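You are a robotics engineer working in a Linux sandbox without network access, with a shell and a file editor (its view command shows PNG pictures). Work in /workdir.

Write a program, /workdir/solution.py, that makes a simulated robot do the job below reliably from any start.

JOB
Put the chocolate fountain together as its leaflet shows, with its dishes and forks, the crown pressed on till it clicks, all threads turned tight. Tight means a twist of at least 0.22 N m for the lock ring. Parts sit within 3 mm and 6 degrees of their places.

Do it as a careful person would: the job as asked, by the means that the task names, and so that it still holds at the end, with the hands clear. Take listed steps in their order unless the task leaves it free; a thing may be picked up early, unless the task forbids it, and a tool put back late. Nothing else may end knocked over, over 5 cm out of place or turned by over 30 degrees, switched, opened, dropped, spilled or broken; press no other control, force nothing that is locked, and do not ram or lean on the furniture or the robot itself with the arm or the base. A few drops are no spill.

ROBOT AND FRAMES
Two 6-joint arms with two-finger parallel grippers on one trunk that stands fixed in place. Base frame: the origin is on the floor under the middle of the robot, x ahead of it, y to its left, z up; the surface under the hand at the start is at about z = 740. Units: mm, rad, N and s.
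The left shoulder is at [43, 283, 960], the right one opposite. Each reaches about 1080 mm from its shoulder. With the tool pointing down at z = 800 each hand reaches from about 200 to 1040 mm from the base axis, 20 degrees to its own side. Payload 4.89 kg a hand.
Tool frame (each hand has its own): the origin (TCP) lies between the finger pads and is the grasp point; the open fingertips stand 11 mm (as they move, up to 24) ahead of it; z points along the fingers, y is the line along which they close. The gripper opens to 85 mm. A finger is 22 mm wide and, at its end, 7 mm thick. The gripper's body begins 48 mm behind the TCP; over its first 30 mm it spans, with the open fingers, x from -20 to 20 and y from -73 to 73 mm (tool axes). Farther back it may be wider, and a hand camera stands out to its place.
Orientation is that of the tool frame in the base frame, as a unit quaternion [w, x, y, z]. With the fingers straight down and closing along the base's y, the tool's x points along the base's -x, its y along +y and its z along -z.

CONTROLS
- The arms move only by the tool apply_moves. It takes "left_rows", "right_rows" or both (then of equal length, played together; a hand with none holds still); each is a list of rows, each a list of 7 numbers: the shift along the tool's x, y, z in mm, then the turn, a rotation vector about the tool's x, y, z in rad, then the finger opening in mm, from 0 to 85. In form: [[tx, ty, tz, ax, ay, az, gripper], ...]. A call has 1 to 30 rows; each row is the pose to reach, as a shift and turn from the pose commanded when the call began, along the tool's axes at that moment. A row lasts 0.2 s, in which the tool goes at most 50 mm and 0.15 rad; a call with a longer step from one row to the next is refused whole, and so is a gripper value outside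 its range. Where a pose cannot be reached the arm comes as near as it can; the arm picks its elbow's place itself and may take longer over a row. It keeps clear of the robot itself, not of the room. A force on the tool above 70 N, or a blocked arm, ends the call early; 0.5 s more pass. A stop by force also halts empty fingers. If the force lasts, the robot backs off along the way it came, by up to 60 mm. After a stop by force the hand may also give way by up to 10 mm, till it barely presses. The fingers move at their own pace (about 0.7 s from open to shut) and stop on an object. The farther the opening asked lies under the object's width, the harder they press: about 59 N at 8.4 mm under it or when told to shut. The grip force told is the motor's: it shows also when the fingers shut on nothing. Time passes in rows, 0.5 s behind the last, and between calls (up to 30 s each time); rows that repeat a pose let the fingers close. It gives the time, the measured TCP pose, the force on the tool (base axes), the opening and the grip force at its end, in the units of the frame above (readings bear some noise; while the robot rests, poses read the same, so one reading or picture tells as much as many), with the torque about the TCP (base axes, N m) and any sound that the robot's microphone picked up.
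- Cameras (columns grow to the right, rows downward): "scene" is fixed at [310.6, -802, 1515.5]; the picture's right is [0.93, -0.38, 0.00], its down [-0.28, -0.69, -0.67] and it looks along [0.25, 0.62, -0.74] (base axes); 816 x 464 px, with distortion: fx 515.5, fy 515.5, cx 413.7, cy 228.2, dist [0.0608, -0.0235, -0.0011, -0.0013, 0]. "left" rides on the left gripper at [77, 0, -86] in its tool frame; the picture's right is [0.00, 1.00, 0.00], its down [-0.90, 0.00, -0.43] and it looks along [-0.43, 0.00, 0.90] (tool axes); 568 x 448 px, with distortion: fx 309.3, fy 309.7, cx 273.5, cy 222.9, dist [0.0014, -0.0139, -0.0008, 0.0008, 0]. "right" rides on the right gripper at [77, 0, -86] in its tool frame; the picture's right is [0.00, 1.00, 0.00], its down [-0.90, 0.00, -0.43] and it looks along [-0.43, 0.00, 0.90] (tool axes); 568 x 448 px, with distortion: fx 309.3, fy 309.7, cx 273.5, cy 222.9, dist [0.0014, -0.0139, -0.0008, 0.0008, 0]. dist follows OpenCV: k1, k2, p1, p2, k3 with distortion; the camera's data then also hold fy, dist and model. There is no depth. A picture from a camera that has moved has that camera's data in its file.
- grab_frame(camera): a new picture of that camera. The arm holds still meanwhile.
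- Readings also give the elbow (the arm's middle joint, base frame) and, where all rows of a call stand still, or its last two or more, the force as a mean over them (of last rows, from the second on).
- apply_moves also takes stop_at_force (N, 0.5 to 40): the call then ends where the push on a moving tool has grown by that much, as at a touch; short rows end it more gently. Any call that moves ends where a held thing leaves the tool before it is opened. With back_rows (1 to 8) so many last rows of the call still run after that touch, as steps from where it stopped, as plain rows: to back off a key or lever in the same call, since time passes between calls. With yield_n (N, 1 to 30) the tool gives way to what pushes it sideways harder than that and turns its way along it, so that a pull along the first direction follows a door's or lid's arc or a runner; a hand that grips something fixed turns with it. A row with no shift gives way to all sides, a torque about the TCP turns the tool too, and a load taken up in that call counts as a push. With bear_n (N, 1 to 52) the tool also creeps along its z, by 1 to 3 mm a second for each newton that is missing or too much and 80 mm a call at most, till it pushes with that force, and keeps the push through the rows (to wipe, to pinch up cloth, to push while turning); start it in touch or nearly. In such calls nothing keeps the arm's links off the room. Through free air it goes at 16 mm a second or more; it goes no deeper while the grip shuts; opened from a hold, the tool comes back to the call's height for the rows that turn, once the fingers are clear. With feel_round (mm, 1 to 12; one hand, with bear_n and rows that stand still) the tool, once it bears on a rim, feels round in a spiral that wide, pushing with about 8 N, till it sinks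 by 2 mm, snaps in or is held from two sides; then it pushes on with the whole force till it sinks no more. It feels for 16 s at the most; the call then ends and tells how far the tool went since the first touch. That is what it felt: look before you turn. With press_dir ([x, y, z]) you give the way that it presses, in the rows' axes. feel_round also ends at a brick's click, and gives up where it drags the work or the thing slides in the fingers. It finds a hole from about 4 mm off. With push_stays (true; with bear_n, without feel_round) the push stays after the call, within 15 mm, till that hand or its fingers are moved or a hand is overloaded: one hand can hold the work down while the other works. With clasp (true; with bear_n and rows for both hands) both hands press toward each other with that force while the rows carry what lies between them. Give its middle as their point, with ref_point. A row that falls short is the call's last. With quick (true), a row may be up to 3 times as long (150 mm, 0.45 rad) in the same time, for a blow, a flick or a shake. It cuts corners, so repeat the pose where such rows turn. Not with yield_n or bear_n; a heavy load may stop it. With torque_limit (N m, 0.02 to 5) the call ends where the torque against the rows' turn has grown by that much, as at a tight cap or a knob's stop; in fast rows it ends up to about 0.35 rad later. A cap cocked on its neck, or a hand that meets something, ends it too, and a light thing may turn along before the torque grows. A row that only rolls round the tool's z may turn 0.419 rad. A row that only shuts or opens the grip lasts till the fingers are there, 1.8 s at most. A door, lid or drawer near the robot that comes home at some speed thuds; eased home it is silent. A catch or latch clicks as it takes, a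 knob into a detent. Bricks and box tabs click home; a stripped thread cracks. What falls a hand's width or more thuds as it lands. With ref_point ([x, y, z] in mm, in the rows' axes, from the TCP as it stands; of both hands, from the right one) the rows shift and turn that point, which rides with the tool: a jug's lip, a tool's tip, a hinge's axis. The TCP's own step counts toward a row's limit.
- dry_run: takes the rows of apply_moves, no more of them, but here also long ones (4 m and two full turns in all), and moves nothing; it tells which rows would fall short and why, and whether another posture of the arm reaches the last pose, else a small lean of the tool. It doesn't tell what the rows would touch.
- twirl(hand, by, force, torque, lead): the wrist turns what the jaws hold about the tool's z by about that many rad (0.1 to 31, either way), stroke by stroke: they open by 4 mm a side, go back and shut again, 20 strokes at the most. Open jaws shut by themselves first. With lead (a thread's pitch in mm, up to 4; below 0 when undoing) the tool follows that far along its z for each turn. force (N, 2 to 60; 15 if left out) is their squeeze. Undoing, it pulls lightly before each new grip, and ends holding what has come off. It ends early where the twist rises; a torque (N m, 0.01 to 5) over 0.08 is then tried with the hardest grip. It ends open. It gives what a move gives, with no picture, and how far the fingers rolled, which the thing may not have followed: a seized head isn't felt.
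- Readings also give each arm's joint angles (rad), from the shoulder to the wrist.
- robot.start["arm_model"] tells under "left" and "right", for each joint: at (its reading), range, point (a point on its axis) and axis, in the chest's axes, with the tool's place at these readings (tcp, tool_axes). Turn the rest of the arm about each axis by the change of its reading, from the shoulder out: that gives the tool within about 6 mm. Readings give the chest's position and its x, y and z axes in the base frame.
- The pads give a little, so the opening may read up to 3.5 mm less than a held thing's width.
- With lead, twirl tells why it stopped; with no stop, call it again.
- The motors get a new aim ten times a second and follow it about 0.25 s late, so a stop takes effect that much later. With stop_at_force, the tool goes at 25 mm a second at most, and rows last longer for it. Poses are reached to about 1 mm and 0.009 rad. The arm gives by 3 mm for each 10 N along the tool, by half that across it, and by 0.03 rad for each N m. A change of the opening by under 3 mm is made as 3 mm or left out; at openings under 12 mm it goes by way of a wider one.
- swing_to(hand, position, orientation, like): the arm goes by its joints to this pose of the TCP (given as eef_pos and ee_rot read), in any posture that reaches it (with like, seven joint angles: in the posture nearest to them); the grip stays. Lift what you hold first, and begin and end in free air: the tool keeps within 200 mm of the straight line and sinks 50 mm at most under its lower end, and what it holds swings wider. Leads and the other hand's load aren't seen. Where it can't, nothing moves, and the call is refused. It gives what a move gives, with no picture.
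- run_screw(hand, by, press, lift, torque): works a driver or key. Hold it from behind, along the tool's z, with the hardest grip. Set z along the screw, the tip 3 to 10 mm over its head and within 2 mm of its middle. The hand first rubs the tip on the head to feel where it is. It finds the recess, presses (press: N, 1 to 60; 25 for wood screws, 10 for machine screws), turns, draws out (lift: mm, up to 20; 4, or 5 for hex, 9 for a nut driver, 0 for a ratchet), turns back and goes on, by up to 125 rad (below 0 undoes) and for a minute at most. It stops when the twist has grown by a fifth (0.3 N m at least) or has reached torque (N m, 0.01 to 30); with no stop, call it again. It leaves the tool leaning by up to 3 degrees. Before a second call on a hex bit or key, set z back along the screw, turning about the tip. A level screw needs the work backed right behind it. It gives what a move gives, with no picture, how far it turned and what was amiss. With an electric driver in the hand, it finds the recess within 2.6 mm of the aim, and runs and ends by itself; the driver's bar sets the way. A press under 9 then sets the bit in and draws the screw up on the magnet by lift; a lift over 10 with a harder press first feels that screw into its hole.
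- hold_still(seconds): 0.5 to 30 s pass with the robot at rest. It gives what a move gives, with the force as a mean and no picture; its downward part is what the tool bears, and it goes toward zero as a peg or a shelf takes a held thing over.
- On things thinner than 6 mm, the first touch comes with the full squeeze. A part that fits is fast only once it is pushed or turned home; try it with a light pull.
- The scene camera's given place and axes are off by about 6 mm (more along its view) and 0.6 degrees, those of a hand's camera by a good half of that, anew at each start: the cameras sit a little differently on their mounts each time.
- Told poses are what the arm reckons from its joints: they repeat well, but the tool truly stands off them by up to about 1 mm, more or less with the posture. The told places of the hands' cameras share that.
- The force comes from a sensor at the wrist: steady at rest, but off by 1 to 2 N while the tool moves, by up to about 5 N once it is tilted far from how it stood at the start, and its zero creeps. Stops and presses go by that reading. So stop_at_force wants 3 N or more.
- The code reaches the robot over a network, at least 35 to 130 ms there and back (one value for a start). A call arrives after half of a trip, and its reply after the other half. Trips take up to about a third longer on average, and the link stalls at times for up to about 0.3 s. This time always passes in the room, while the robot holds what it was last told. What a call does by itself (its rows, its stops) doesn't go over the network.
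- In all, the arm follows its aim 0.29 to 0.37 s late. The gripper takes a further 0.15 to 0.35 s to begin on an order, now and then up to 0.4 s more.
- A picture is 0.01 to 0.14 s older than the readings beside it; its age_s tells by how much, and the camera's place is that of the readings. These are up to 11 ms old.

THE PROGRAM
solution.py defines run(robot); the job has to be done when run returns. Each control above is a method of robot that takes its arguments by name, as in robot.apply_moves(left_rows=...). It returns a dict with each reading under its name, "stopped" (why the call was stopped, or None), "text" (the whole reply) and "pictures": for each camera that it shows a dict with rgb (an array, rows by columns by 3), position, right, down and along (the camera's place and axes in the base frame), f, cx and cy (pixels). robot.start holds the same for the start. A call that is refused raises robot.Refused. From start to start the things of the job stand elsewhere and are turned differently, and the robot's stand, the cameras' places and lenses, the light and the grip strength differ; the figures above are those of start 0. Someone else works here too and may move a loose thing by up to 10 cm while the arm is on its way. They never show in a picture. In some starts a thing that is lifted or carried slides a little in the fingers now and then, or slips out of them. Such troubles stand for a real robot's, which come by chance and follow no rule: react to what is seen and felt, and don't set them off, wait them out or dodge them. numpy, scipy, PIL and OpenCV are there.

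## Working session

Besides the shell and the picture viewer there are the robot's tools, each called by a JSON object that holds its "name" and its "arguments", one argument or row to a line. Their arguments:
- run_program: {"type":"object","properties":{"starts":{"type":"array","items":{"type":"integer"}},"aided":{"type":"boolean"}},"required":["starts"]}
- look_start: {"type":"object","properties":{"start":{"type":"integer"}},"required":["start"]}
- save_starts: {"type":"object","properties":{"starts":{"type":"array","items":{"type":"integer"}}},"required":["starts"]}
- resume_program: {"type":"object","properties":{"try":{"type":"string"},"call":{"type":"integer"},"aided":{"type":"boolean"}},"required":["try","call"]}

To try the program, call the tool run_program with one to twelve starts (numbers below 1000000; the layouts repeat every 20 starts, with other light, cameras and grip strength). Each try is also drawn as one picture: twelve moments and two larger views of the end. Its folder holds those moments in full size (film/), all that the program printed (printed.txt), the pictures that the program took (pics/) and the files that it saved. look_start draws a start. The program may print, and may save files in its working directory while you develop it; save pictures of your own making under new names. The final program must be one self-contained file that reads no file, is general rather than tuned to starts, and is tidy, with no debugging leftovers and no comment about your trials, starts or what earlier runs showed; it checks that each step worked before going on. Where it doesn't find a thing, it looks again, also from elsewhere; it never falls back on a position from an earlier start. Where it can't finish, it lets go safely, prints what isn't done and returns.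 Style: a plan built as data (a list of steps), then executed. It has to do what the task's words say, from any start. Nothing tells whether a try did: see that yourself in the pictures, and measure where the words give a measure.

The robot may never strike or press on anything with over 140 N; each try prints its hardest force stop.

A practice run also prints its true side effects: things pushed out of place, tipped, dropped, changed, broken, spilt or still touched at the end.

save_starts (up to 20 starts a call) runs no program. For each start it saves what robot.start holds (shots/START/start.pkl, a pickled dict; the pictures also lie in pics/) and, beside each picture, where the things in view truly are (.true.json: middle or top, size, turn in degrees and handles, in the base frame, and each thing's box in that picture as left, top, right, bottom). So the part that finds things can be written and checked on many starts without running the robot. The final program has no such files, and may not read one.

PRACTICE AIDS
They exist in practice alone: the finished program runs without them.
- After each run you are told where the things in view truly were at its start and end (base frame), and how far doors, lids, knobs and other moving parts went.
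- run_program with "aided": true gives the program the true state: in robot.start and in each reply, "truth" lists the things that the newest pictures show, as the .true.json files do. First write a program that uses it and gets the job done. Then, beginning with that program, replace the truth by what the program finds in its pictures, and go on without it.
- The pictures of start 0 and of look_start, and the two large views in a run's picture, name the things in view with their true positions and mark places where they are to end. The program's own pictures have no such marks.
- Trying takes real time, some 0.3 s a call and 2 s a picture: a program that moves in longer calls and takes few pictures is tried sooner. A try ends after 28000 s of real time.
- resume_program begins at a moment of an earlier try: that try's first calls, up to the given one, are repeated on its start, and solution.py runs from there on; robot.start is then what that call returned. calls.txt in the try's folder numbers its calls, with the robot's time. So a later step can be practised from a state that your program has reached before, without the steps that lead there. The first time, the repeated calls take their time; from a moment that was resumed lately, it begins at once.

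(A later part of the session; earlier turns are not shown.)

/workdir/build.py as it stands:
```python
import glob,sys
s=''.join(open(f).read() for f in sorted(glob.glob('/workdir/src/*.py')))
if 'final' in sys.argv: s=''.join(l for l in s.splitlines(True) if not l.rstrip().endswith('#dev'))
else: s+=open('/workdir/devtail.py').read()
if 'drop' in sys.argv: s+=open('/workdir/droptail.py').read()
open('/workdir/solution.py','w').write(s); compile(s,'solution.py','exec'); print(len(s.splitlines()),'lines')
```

View /workdir/tmp/m450.png

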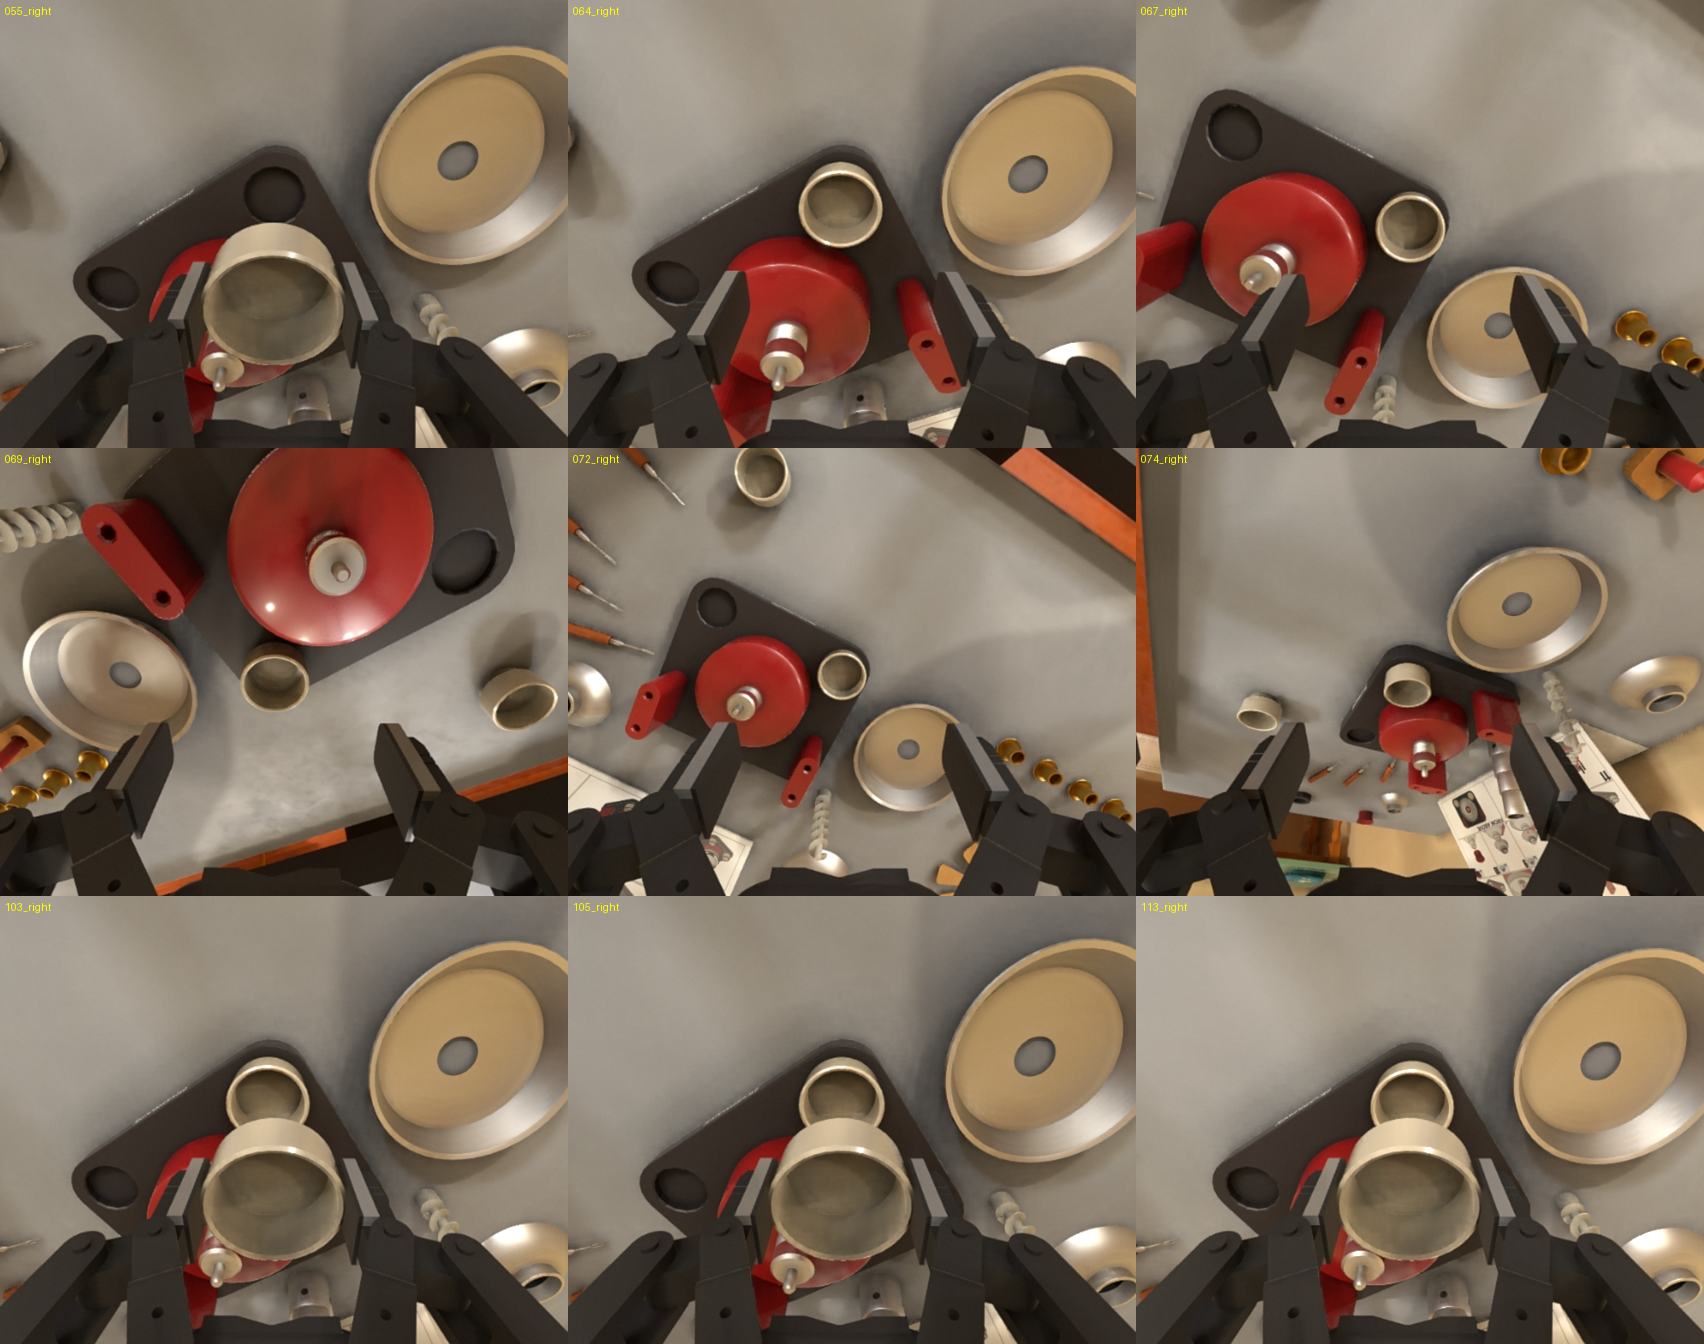

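```bash
cd /workdir && python3 build.py && cat devtail.py && cat src/d_arm.py
```

```text
1912 lines


# ======== development aids
import pickle, time as _time
np.set_printoptions(precision=1, suppress=True, linewidth=220, legacy='1.25')
_D = {'truth': None, 'n': 0, 'job': None, 'last': {}, 'clock': 0, 'log': [], 'save': True, 'keep': False}
_NAMES = {'dish': 'dip dish', 'basin': 'steel basin', 'auger': 'plastic auger', 'tower': 'steel tower', 'crown': 'fountain crown', 'fork': 'dipping fork'}
_print = print
def print(*a, **k):
    if _D['save']:
        with open('notes.txt', 'a') as f: _print(*a, file=f)
    if not _D['save'] or not str(a[0]).startswith(('   ', 'done')): _print(*a, **k)
def watch(job): _D['job'] = job
def said(arm, reply, options):
    _D['clock'] = reply['clock']; _D['last'][arm.side] = [reply[arm.side + k] for k in ('_eef_pos', '_ee_rot', '_joint angles')]
    extra = [l[:260] for l in reply['text'].split('\n') if l and not l.startswith(('left', 'right', 'chest', 'clock'))]
    extra = [e.replace("the commanded pose now lies on the row's line, as far along as the tool got", '') for e in extra]
    if extra: print('    said t=%.0f' % reply['clock'], arm.tool.p, 'w', arm.width, 'F', reply[arm.side + '_force'], extra)
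def shot(arm, view, reply):
    _D['truth'] = reply.get('truth'); _D['n'] += 1; view.n = _D['n']
    job = _D['job']
    _D['log'].append(dict(n=view.n, side=arm.side, tool=(arm.tool.p, arm.tool.R), width=arm.width, told=(arm.mount.told.p, arm.mount.told.R), last=_D['last'].get(arm.side), aim=(arm.aim.p, arm.aim.R), mount=(arm.mount.pose.p, arm.mount.pose.R), truth=_D['truth'],
        held=arm.held and (arm.held.shape.name, arm.held.pose.p, arm.held.pose.R), things=[(getattr(t.shape, 'name', 'base' if t.shape is BASE else 'leaflet'), t.pose.p, t.pose.R) for t in job.things]))
    pickle.dump(_D['log'], open('log.pkl', 'wb'))
    for thing in job.loose:
        t = _true(thing)
        if t and len([u for u in _D['truth'] if u['name'] == t['name']]) == thing.shape.count and length(thing.middle - t['centre']) > 6 and not getattr(thing, 'told', 0):
            thing.told = 1; print('    TRUTH elsewhere', t['name'], t['centre'], t['tilt'], 'believed', thing.middle, 'pic', view.n, 'tool', arm.tool.p)
def _true(thing):
    name = getattr(thing.shape, 'name', 'fountain base'); name = _NAMES.get(name, name)
    L = [t for t in _D['truth'] or [] if t['name'] == name]
    return min(L, key=lambda t: length(thing.middle - t['centre'])) if L else None
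def note(*a, show=None, check=None):
    if check is not None and _true(check):
        t = _true(check); a += ('| err', check.middle - t['centre'], 'tilt', t['tilt'], round(np.degrees(check.pose.lean), 1))
    if show and _D['save']:
        v, things = show; sc = 1.0; im = v.rgb.astype(np.uint8).copy()
        for k, t in enumerate(things):
            for p in v.project(v.edges_of(t, things)[0])[::3]: cv2.circle(im, tuple(np.round(p * 4).astype(int)), 2, (0, 255, 0) if k == 0 else (0, 160, 255), -1, cv2.LINE_AA, 2)
        cv2.imwrite('ov%03d_%s.jpg' % (v.n, a[0]), im[::-1, ::-1, ::-1]); a += ('#%d' % v.n,)
    print('   ', *a, flush=True)
# ---------------------------------------------------------------- the arms

WRIST = np.array([0, 0, -242.0])  # in the tool frame
TRUNK = np.array([160, 200, 800])  # its upper front corner


class Setback(Exception):
    """Something went otherwise than planned; the step has to look anew (round place) and try again."""

    def __init__(self, message, place=None):
        super().__init__(message)
        self.place = place


class Impasse(Exception):
    """The job can't go on."""


def gripper_balls(opening):
    """The hand as balls (x, y, z, radius) in the tool frame, and how many of them are the pads."""
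    groups = []
    for box, half in gripper_boxes(opening):
        radius = half.min()
        grid = [np.linspace(radius - h, h - radius, int(np.ceil((h - radius) / radius - 0.2)) + 1) for h in half]
        centres = box.outer(list(itertools.product(*grid)))
        groups.append(np.c_[centres, np.full(len(centres), radius)])
    housing = [(0, 0, z, 42) for z in range(-120, -300, -30)]
    camera = [(82, 0, -97, 26), (50, 0, -105, 22), (-42, 0, -100, 24)]
    return np.vstack(groups + [housing, camera]), sum(map(len, groups[:4]))


def attitude_angles(R):
    """Yaw, pitch and roll of tool axes; the inverse of attitude."""
    flipped = R @ attitude(0)
    yaw = np.arctan2(flipped[1, 0] - flipped[0, 1], flipped[0, 0] + flipped[1, 1])
    swing = turn_vector(turn(-UP * yaw) @ flipped)
    return np.array([yaw, -swing[1], swing[0]])


def between(start, goal, step, twist=0.14):
    """Poses on the straight way from start (left out) to goal."""
    shift, swing = goal.p - start.p, turn_vector(goal.R @ start.R.T)
    count = max(1, int(np.ceil(max(length(shift) / step, length(swing) / twist))))
    return [Pose(start.p + shift * k / count, turn(swing * k / count) @ start.R) for k in range(1, count + 1)]


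class Arm:
    """One arm with its gripper and camera."""

    def __init__(self, robot, side):
        self.robot, self.side, self.sign = robot, side, 1 if side == 'left' else -1
        self.shoulder = np.array(robot.start['chest position']) + [60, 420 * self.sign, 0]
        self.other_shoulder = np.array(robot.start['chest position']) + [140, -310 * self.sign, 0]  # when parked
        self.home = Pose([420, 520 * self.sign, 1100], attitude(0))
        self.opening = 85.0
        self.held = None  # the Thing in the fingers, its pose in the tool frame
        self.clicked = False  # whether a snap was heard since the last grasp
        self.retreat = None  # the pose to go back to while the hand is among things
        self.missed = []  # where the wrist would have been in poses that it fell short of
        self.read(robot.start)
        self.aim, self.readings = self.tool, 3
        self.mount = Mount(self.tool.inverse() @ told_pose(robot.start['pictures'][side]))

    def read(self, reply):
        w, x, y, z = reply[self.side + '_ee_rot']
        self.tool = Pose(reply[self.side + '_eef_pos'], Rotation.from_quat([x, y, z, w]).as_matrix())
        self.width = reply[self.side + '_width']

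    def follow(self, reply, aim):
        """Keeps track of the commanded pose, from which the rows count; aim is None if it is unknown."""
        self.read(reply)
        known = aim is not None and length(self.tool.p - aim.p) < 3
        aim = aim or self.aim
        self.readings = self.readings + 1 if known else 1
        swing = turn_vector(self.tool.R @ aim.R.T)
        share = 1 if length(swing) > 0.02 else min(1 / self.readings, 0.2)
        self.aim = Pose(aim.p + (self.tool.p - aim.p) / self.readings, turn(swing * share) @ aim.R)

    def play(self, poses, **options):
        """Moves through the poses; tells whether the call was stopped by a touch or by a slide."""
        for first in range(0, len(poses), 30):
            batch = poses[first:first + 30]
            steps = [self.aim.inverse() @ pose for pose in batch]
            rows = np.array([[*step.p, *turn_vector(step.R), self.opening] for step in steps])
            reply = self.robot.apply_moves(**{self.side + '_rows': rows.tolist()}, **options)
            self.follow(reply, None if reply['stopped'] or 'bear_n' in options else batch[-1])
            self.clicked |= 'snap' in reply['text']
            said(self, reply, options)  #dev
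            if self.lost_load():
                source = self.held.source.middle
                raise Setback(f'the {self.held.shape.name} slipped out of the fingers', (source + 2 * self.tool.p) / 3)
            if reply['stopped']:
                if not options and 'left the tool' not in reply['stopped']:
                    raise Setback(f'a move was stopped: {reply["stopped"]}', self.tool.p)
                return True
            if 'out of reach' in reply['text'] and length(self.tool.outer(WRIST) - poses[-1].outer(WRIST)) > 4:
                self.missed.append(poses[-1].outer(WRIST))
                break
        return False

    def lost_load(self):
        return self.held and self.width < self.opening + (5 if self.opening else 1.6)

    def glide(self, goal, step=20):
        if all(self.play(between(self.aim, goal, step)) for _ in range(4)):
            raise Setback('the arm keeps being stopped')

    def back_out(self, goal):
        """Leaves a narrow place for the open."""
        self.retreat = goal
        self.glide(goal, step=12)
        self.retreat = None

    def creep(self, goal, force=8):
        """Goes slowly toward goal, till it gets there or touches something."""
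        return self.play(between(self.aim, goal, 4, 0.02), stop_at_force=force)

    def bear_down(self, force, **options):
        self.play([self.aim] * 3, bear_n=force, press_dir=(-UP @ self.aim.R).tolist(), **options)

    def spread(self):
        """Has the fingers open wide during the next move, unless they hold something."""
        self.opening = self.opening if self.held else 85.0

    def set_fingers(self, opening):
        self.opening = float(np.clip(opening, 0, 85))
        self.play([self.aim] * 2)

    def look(self):
        reply = self.robot.grab_frame(camera=self.side)
        view = View(reply['pictures'][self.side], self.tool.p, self.width, self.mount)
        lag = told_pose(reply['pictures'][self.side]).p - view.tool.outer([76.8, 0, -85.5]); self.lags = getattr(self, 'lags', []) + [lag]  #dev
        note('TOOLDIFF', lag - np.median(self.lags, 0)) if length(lag - np.median(self.lags, 0)) > 1 else None  #dev
        self.tool = view.tool
        shot(self, view, reply)  #dev
        return view

    def misgiving(self, poses):
        """A cost for each tool pose that needs the wrist near to where it has failed to get."""
        wrists = np.array([pose.outer(WRIST) for pose in poses])
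        return sum(3 * np.exp(-(length(wrists - place) / 40) ** 2) for place in self.missed)

    def posture(self, places, axes):
        """For tool poses: the arm's spare reach, its last joint's angle, and balls round its links."""
        along = axes[:, :, 2]
        wrist = places + axes @ WRIST
        out = wrist - self.shoulder
        heading = np.arctan2(out[:, 1], out[:, 0]) + self.sign * np.arcsin(134 / np.maximum(length(out[:, :2]), 135))
        side = np.c_[-np.sin(heading), np.cos(heading), 0 * heading]
        ahead = unit(np.cross(along, side))
        bend = wrist - 100 * ahead
        forearm_end = bend + 134 * self.sign * side
        span = forearm_end - self.shoulder
        stretch = np.clip(length(span), 100, 816)[:, None]
        part = (stretch ** 2 + 425 ** 2 - 392 ** 2) / (2 * stretch)
        elbow = self.shoulder + unit(span) * part + np.cross(unit(span), side) * np.sqrt(425 ** 2 - part ** 2)
        spare = np.min([812 - length(span), length(span) - 170, length(out[:, :2]) - 260,
                        np.minimum(bend, wrist)[:, 0] - 90, length(np.maximum(np.abs(bend) - TRUNK, 0)) - 60,
                        length(wrist - self.other_shoulder) - 170, length(bend - self.other_shoulder) - 170,
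                        (0.92 - np.abs((along * side).sum(1))) * 400], 0)
        roll = np.arctan2((ahead * axes[:, :, 1]).sum(1), -(ahead * axes[:, :, 0]).sum(1))
        links = [(bend - 25 * ahead, wrist, 4), (forearm_end + 25 * self.sign * side, bend, 5),
                 (elbow, forearm_end, 10)]
        return spare, roll, np.concatenate([np.linspace(a, b, n, axis=1) for a, b, n in links], 1)

    def balls(self, poses, opening, load=None):
        """For tool poses: centres and radii of balls round hand, load and arm, pads first; and posture."""
        hand, pads = gripper_balls(opening)
        if load:
            hull = load.pose.outer(load.shape.hull[::max(1, len(load.shape.hull) // 150)])
            hand = np.vstack([hand, np.c_[hull, np.zeros(len(hull))]])
        places, axes = np.array([pose.p for pose in poses]), np.array([pose.R for pose in poses])
        spare, roll, links = self.posture(places, axes)
        centres = np.concatenate([places[:, None] + hand[:, :3] @ axes.transpose(0, 2, 1), links], 1)
        return centres, np.r_[hand[:, 3], np.full(links.shape[1], 47.0)], pads, spare, roll


# ---------------------------------------------------------------- choosing poses and ways

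ROLL_LIMIT = 2.9
AMPLE = FAR - 12


class Plane:
    """Everything beyond a plane, as an obstacle: the table top or the wall."""

    def __init__(self, normal, offset):
        self.normal, self.offset = np.array(normal, float), offset

    def distance(self, points):
        return points @ self.normal - self.offset


def gaps(obstacle, centres, radii):
    """The free room between each ball and an obstacle, up to AMPLE. Large balls are probed near their skin."""
    distance, large = obstacle.distance(centres), radii > 12
    probes = np.vstack([np.eye(3), -np.eye(3)]) * (radii[large] - 12)[:, None, None]
    room = np.where(distance < FAR - 1, distance - radii, AMPLE)
    skin = obstacle.distance(centres[..., large, None, :] + probes).min(-1) - 12
    room[..., large] = np.minimum(room[..., large], skin)
    return np.minimum(room, AMPLE)


def crowding(room, scale):
    """A cost that is 1 in touch and nil with ample room."""
    return np.exp(-room / scale) - np.exp(-AMPLE / scale)


def strain(arm, poses, rise, opening, obstacles, target=None, load=None):
    """How ill each pose, and the way straight down to it from rise above, suits the arm.

    Under 1 is easy; inf is out of reach or in collision. The pads may come close to the target.
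    """
    cost = np.array([0.0 if pose.axis[2] < -0.38 else np.inf for pose in poses])
    for lift in sorted({rise, min(rise, 15), *np.arange(0, rise, 30)}, reverse=True):
        live = np.flatnonzero(np.isfinite(cost))
        if not len(live):
            break
        raised = [poses[i] + UP * lift for i in live]
        centres, radii, pads, spare, roll = arm.balls(raised, opening, load)
        here = np.where((spare > 0) & (np.abs(roll) < ROLL_LIMIT), 2 * np.exp(-np.abs(spare) / 25)
                        + np.exp((np.abs(roll) - ROLL_LIMIT) * 4) + 0.03 * np.abs(roll), np.inf)
        able = np.isfinite(here)
        for obstacle in obstacles:
            room = gaps(obstacle, centres[able], radii)
            tips, rest = room[:, :pads].min(1), room[:, pads:].min(1)
            if obstacle is target:
                here[able] += 10 * crowding(rest, 2.5) + 10 * crowding(tips, 1)
            elif isinstance(obstacle, Cloud):
                here[able] += 10 * crowding(np.minimum(tips, rest), 8)
            else:
                here[able] += np.where(rest > 1, 10 * crowding(rest, 7), np.inf)
                if not isinstance(obstacle, Plane):
                    here[able] += np.where(tips > 0, 5 * crowding(tips, 2.5), np.inf)
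        cost[live] = np.maximum(cost[live], here + arm.misgiving(raised))
    return cost


def route(start, goal, stops, swing):
    """Poses from start by way of the stops to goal; the tool turns between the first and last stop."""
    places = np.array([start.p, *stops, goal.p])
    legs = length(np.diff(places[1:-1], axis=0)) + 1
    shares = np.r_[0, 0, np.cumsum(legs) / legs.sum(), 1]
    angles, poses = attitude_angles(start.R), []
    for a, b, low, high in zip(places, places[1:], shares, shares[1:]):
        count = int(np.ceil(max(length(b - a) / 35, np.abs(swing).sum() * (high - low) / 0.14)))
        poses += [Pose(a + (b - a) * k, attitude(*(angles + swing * (low + (high - low) * k))))
                  for k in np.arange(1, count + 1) / max(count, 1)]
    return poses or [goal]


def find_way(arm, goal, obstacles, margin=22):
    """The shortest of some simple ways to goal that keeps the margin, else the one with most room."""
    def room(poses):
        centres, radii, _, spare, roll = arm.balls(poses, arm.width, arm.held)
        if spare.min() < least_spare or np.abs(np.diff(roll)).max(initial=0) > 1:
            return np.full(len(obstacles), -np.inf)
        return np.array([gaps(obstacle, centres, radii).min() for obstacle in obstacles])

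    start = arm.aim
    least_spare = min(0, arm.balls([start, goal], arm.width)[3].min() - 1)
    wanted = np.minimum(margin, np.minimum(room([start]), room([goal])) - 1.5)
    short = attitude_angles(goal.R) - attitude_angles(start.R)
    short[0] = wrap(short[0])
    swings = [short, short - [np.copysign(2 * np.pi, short[0]), 0, 0]]
    ways = []
    for top in max(start.p[2], goal.p[2]) + np.array([0, 40, 80, 130, 190, 260]):
        for z0, z1 in itertools.product({start.p[2], top}, {goal.p[2], top}):
            first, last = np.r_[start.p[:2], z0], np.r_[goal.p[:2], z1]
            ways.append([first, last])
            ways += [[first, np.r_[(first + last)[:2] / 2 + 130 * np.array([np.cos(a), np.sin(a)]), top], last]
                     for a in circle(6)]
    ways.sort(key=lambda stops: length(np.diff([start.p, *stops, goal.p], axis=0)).sum() + 60 * len(stops))
    best = (-np.inf, None)
    for stops, swing in itertools.product(ways, swings):
        poses = route(start, goal, stops, swing)
        free = room([start] + poses)
        best = max(best, (free[free < wanted].min(initial=margin), poses), key=lambda entry: entry[0])
        if best[0] >= margin:
            break
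    note('way', round(best[0], 1), len(best[1] or [])) if best[0] < 20 else None  #dev
    if best[0] < 4:
        raise Setback('there is no free way for the arm')
    return best[1]


def steer(arm, goal, obstacles):
    """Moves the arm by a free way to goal."""
    for _ in range(3):
        arm.play(find_way(arm, goal, obstacles))
        if length(arm.tool.p - goal.p) < 3:
            return
    raise Setback('the arm fell short of its goal')


def pinch(point, yaw, pitch, depth, width):
    """The tool pose whose pads, shut to width, lie round a point and reach depth below it."""
    slope, side = np.tan(abs(pitch)) + 1e-6, 1 if pitch >= 0 else -1
    behind = depth * slope
    ahead = min(depth / slope, 22 / np.cos(pitch) - behind)
    corner = point - UP * depth - side * (ahead - behind) / 2 * np.array([np.cos(yaw), np.sin(yaw), 0])
    R = attitude(yaw, pitch)
    return Pose(corner - R @ [11 * side, 0, fingertip(width)], R)


def grips(thing):
    """Ways to take a part, as (cost, tool poses); the poses of a way differ by a turn about its axis.

    A part that lies is best taken with the hand leant halfway toward its top, the camera uppermost.
    An overturned tier is taken across its dome's edge, as its collar is out of reach.
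    """
    part, pose = thing.shape, thing.pose
    low, high = part.band
    if pose.lean > (1.6 if part in TIERS else 0.6) and part is not BASIN:
        holds, width = [(0, (low + high) / 2), (2, part.height / 2)], part.width
        yaws = pose.heading + circle(24 if pose.lean > 2.7 else 1)
        if part in TIERS:
            holds, width = [(0, 1)], 2 * part.radius
        elif pose.lean > 2.7:
            holds = [(0, part.height / 3)]
        elif part in (AUGER, TOWER):
            holds.append((2.5, 18))
        for (cost, height), flip, back in itertools.product(holds, (0, 1), (0.785, 0.6, 0.95, 0.3, 1.15, 0, -0.4)):
            point = pose.outer(UP * height)
            depth = min(point[2] - TABLE - 1.2, 9)
            yield cost + 2 * abs(back - 0.785) + 2 * flip, [
                pinch(point, yaw + flip * np.pi, back if flip else -back, depth, width) for yaw in yaws]
        return
    if part is BASIN:
        tools = []
        for side in (-1, 1):
            R = attitude(0, 0, -0.4 * side)
            tools.append((0, Pose(np.array([0, 66 * side, low]) - R[:, 2] * fingertip(part.width), R)))
    else:
        point, depth = UP * (low + high) / 2, (high - low) / 2
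        tools = [(1.5 * abs(pitch) + 0.3 * (pitch < 0), pinch(point, 0, pitch, depth, part.width))
                 for pitch in (0, 0.25, 0.45, 0.6, 0.75, 0.9, 1.05, -0.3, -0.55, -0.75, -0.95)]
    upright = Pose(pose.p, righting(pose.axis).T)
    for cost, tool in tools:
        yield cost, [upright @ Pose(R=turn(UP * yaw)) @ tool for yaw in circle(24)]


def righting(axis):
    """The least turn that sets an axis upright."""
    return turn(unit(np.cross(axis + [1e-6, 0, 0], UP)) * np.arccos(np.clip(axis[2], -1, 1)))


def clamped(thing, tool):
    """The thing as a load in the tool frame, where the pads push it as they shut on it."""
    pose = tool.inverse() @ thing.pose
    if thing.shape is not BASIN:
        spot = UP * pose.inner([0, 0, 12])[2]
        R = turn(np.cross(pose.axis, unit(pose.axis * [1, 0, 1]))) @ pose.R
        pose = Pose(pose.outer(spot) * [1, 0, 1] - R @ spot, R)
    return Thing(thing.shape, pose, thing)


def span(load):
    """How wide a load is between the pads."""
    part = load.shape
    x, y, z = load.pose.outer(part.hull).T
    covered = (np.abs(x) < 11) & (np.abs(z - fingertip(part.width) + 19) < 19)
    return 2 * np.abs(y[covered]).max() if part is not BASIN and covered.any() else part.width


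def carrying(tool, load, place, spin=0.0, tilt=0.0):
    """The pose, turned by spin from the nearest to tool, that holds the load upright with its foot at place.

    With tilt, the load leans by that much, to the side that brings the fingers down.
    """
    R = turn(UP * spin) @ righting(tool.R @ load.pose.axis) @ tool.R
    R = turn(unit(np.cross(UP, R[:, 2])) * tilt) @ R
    return Pose(place - R @ load.pose.p, R)
```

{"name": "run_program", "arguments": {
  "starts": [450],
  "aided": true
}}

```text
start 450: the program ran to its end; ended at 726 s after 262 calls; force stops 0; side effects: none; picture: runs/058_start450/film.png
truly, at the start (base frame, mm): fountain base middle [566.0, -103.0, 794.0], turned -89.0 degrees; dip dish middle [348.0, -206.0, 757.0], turned 18.0 degrees; dip dish middle [603.0, -481.0, 757.0], turned 175.0 degrees; steel basin middle [548.0, 113.0, 756.0], turned -87.0 degrees; plastic auger middle [671.0, 47.0, 797.0], turned -91.0 degrees; steel tower middle [724.0, -111.0, 806.0], turned -103.0 degrees; large tier middle [811.0, 108.0, 757.0], turned -21.0 degrees; medium tier middle [706.0, -317.0, 756.0], turned -81.0 degrees; small tier middle [708.0, -472.0, 755.0], turned -94.0 degrees; dipping fork middle [398.0, -343.0, 746.0], turned 165.0 degrees; dipping fork middle [504.0, -389.0, 746.0], turned 169.0 degrees; dipping fork middle [565.0, -365.0, 746.0], turned 179.0 degrees; dipping fork middle [612.0, -308.0, 746.0], turned -166.0 degrees; lock ring middle [498.0, -567.0, 747.0], turned 166.0 degrees; fountain crown middle [689.0, -608.0, 752.0], turned -41.0 degrees; fountain leaflet middle [896.0, -214.0, 873.0], turned -89.0 degrees
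truly, at the end (base frame, mm): fountain base middle [565.0, -104.0, 794.0], turned -88.0 degrees; dip dish middle [500.0, -190.0, 773.0], turned 48.0 degrees; dip dish middle [494.0, -23.0, 773.0], turned 165.0 degrees; steel basin middle [566.0, -104.0, 818.0], turned -90.0 degrees; plastic auger middle [566.0, -104.0, 891.0], turned -92.0 degrees; steel tower middle [566.0, -104.0, 885.0], turned -102.0 degrees; large tier middle [566.0, -104.0, 858.0], turned -21.0 degrees; medium tier middle [566.0, -103.0, 889.0], turned -36.0 degrees; small tier middle [566.0, -104.0, 918.0], turned -93.0 degrees; dipping fork middle [606.0, -197.0, 834.0], turned 28.0 degrees; dipping fork middle [648.0, -196.0, 834.0], turned 32.0 degrees; dipping fork middle [600.0, -8.0, 834.0], turned -32.0 degrees; dipping fork middle [642.0, -7.0, 834.0], turned -18.0 degrees; lock ring middle [565.0, -104.0, 812.0], turned -170.0 degrees; fountain crown middle [566.0, -104.0, 953.0], turned -42.0 degrees
```

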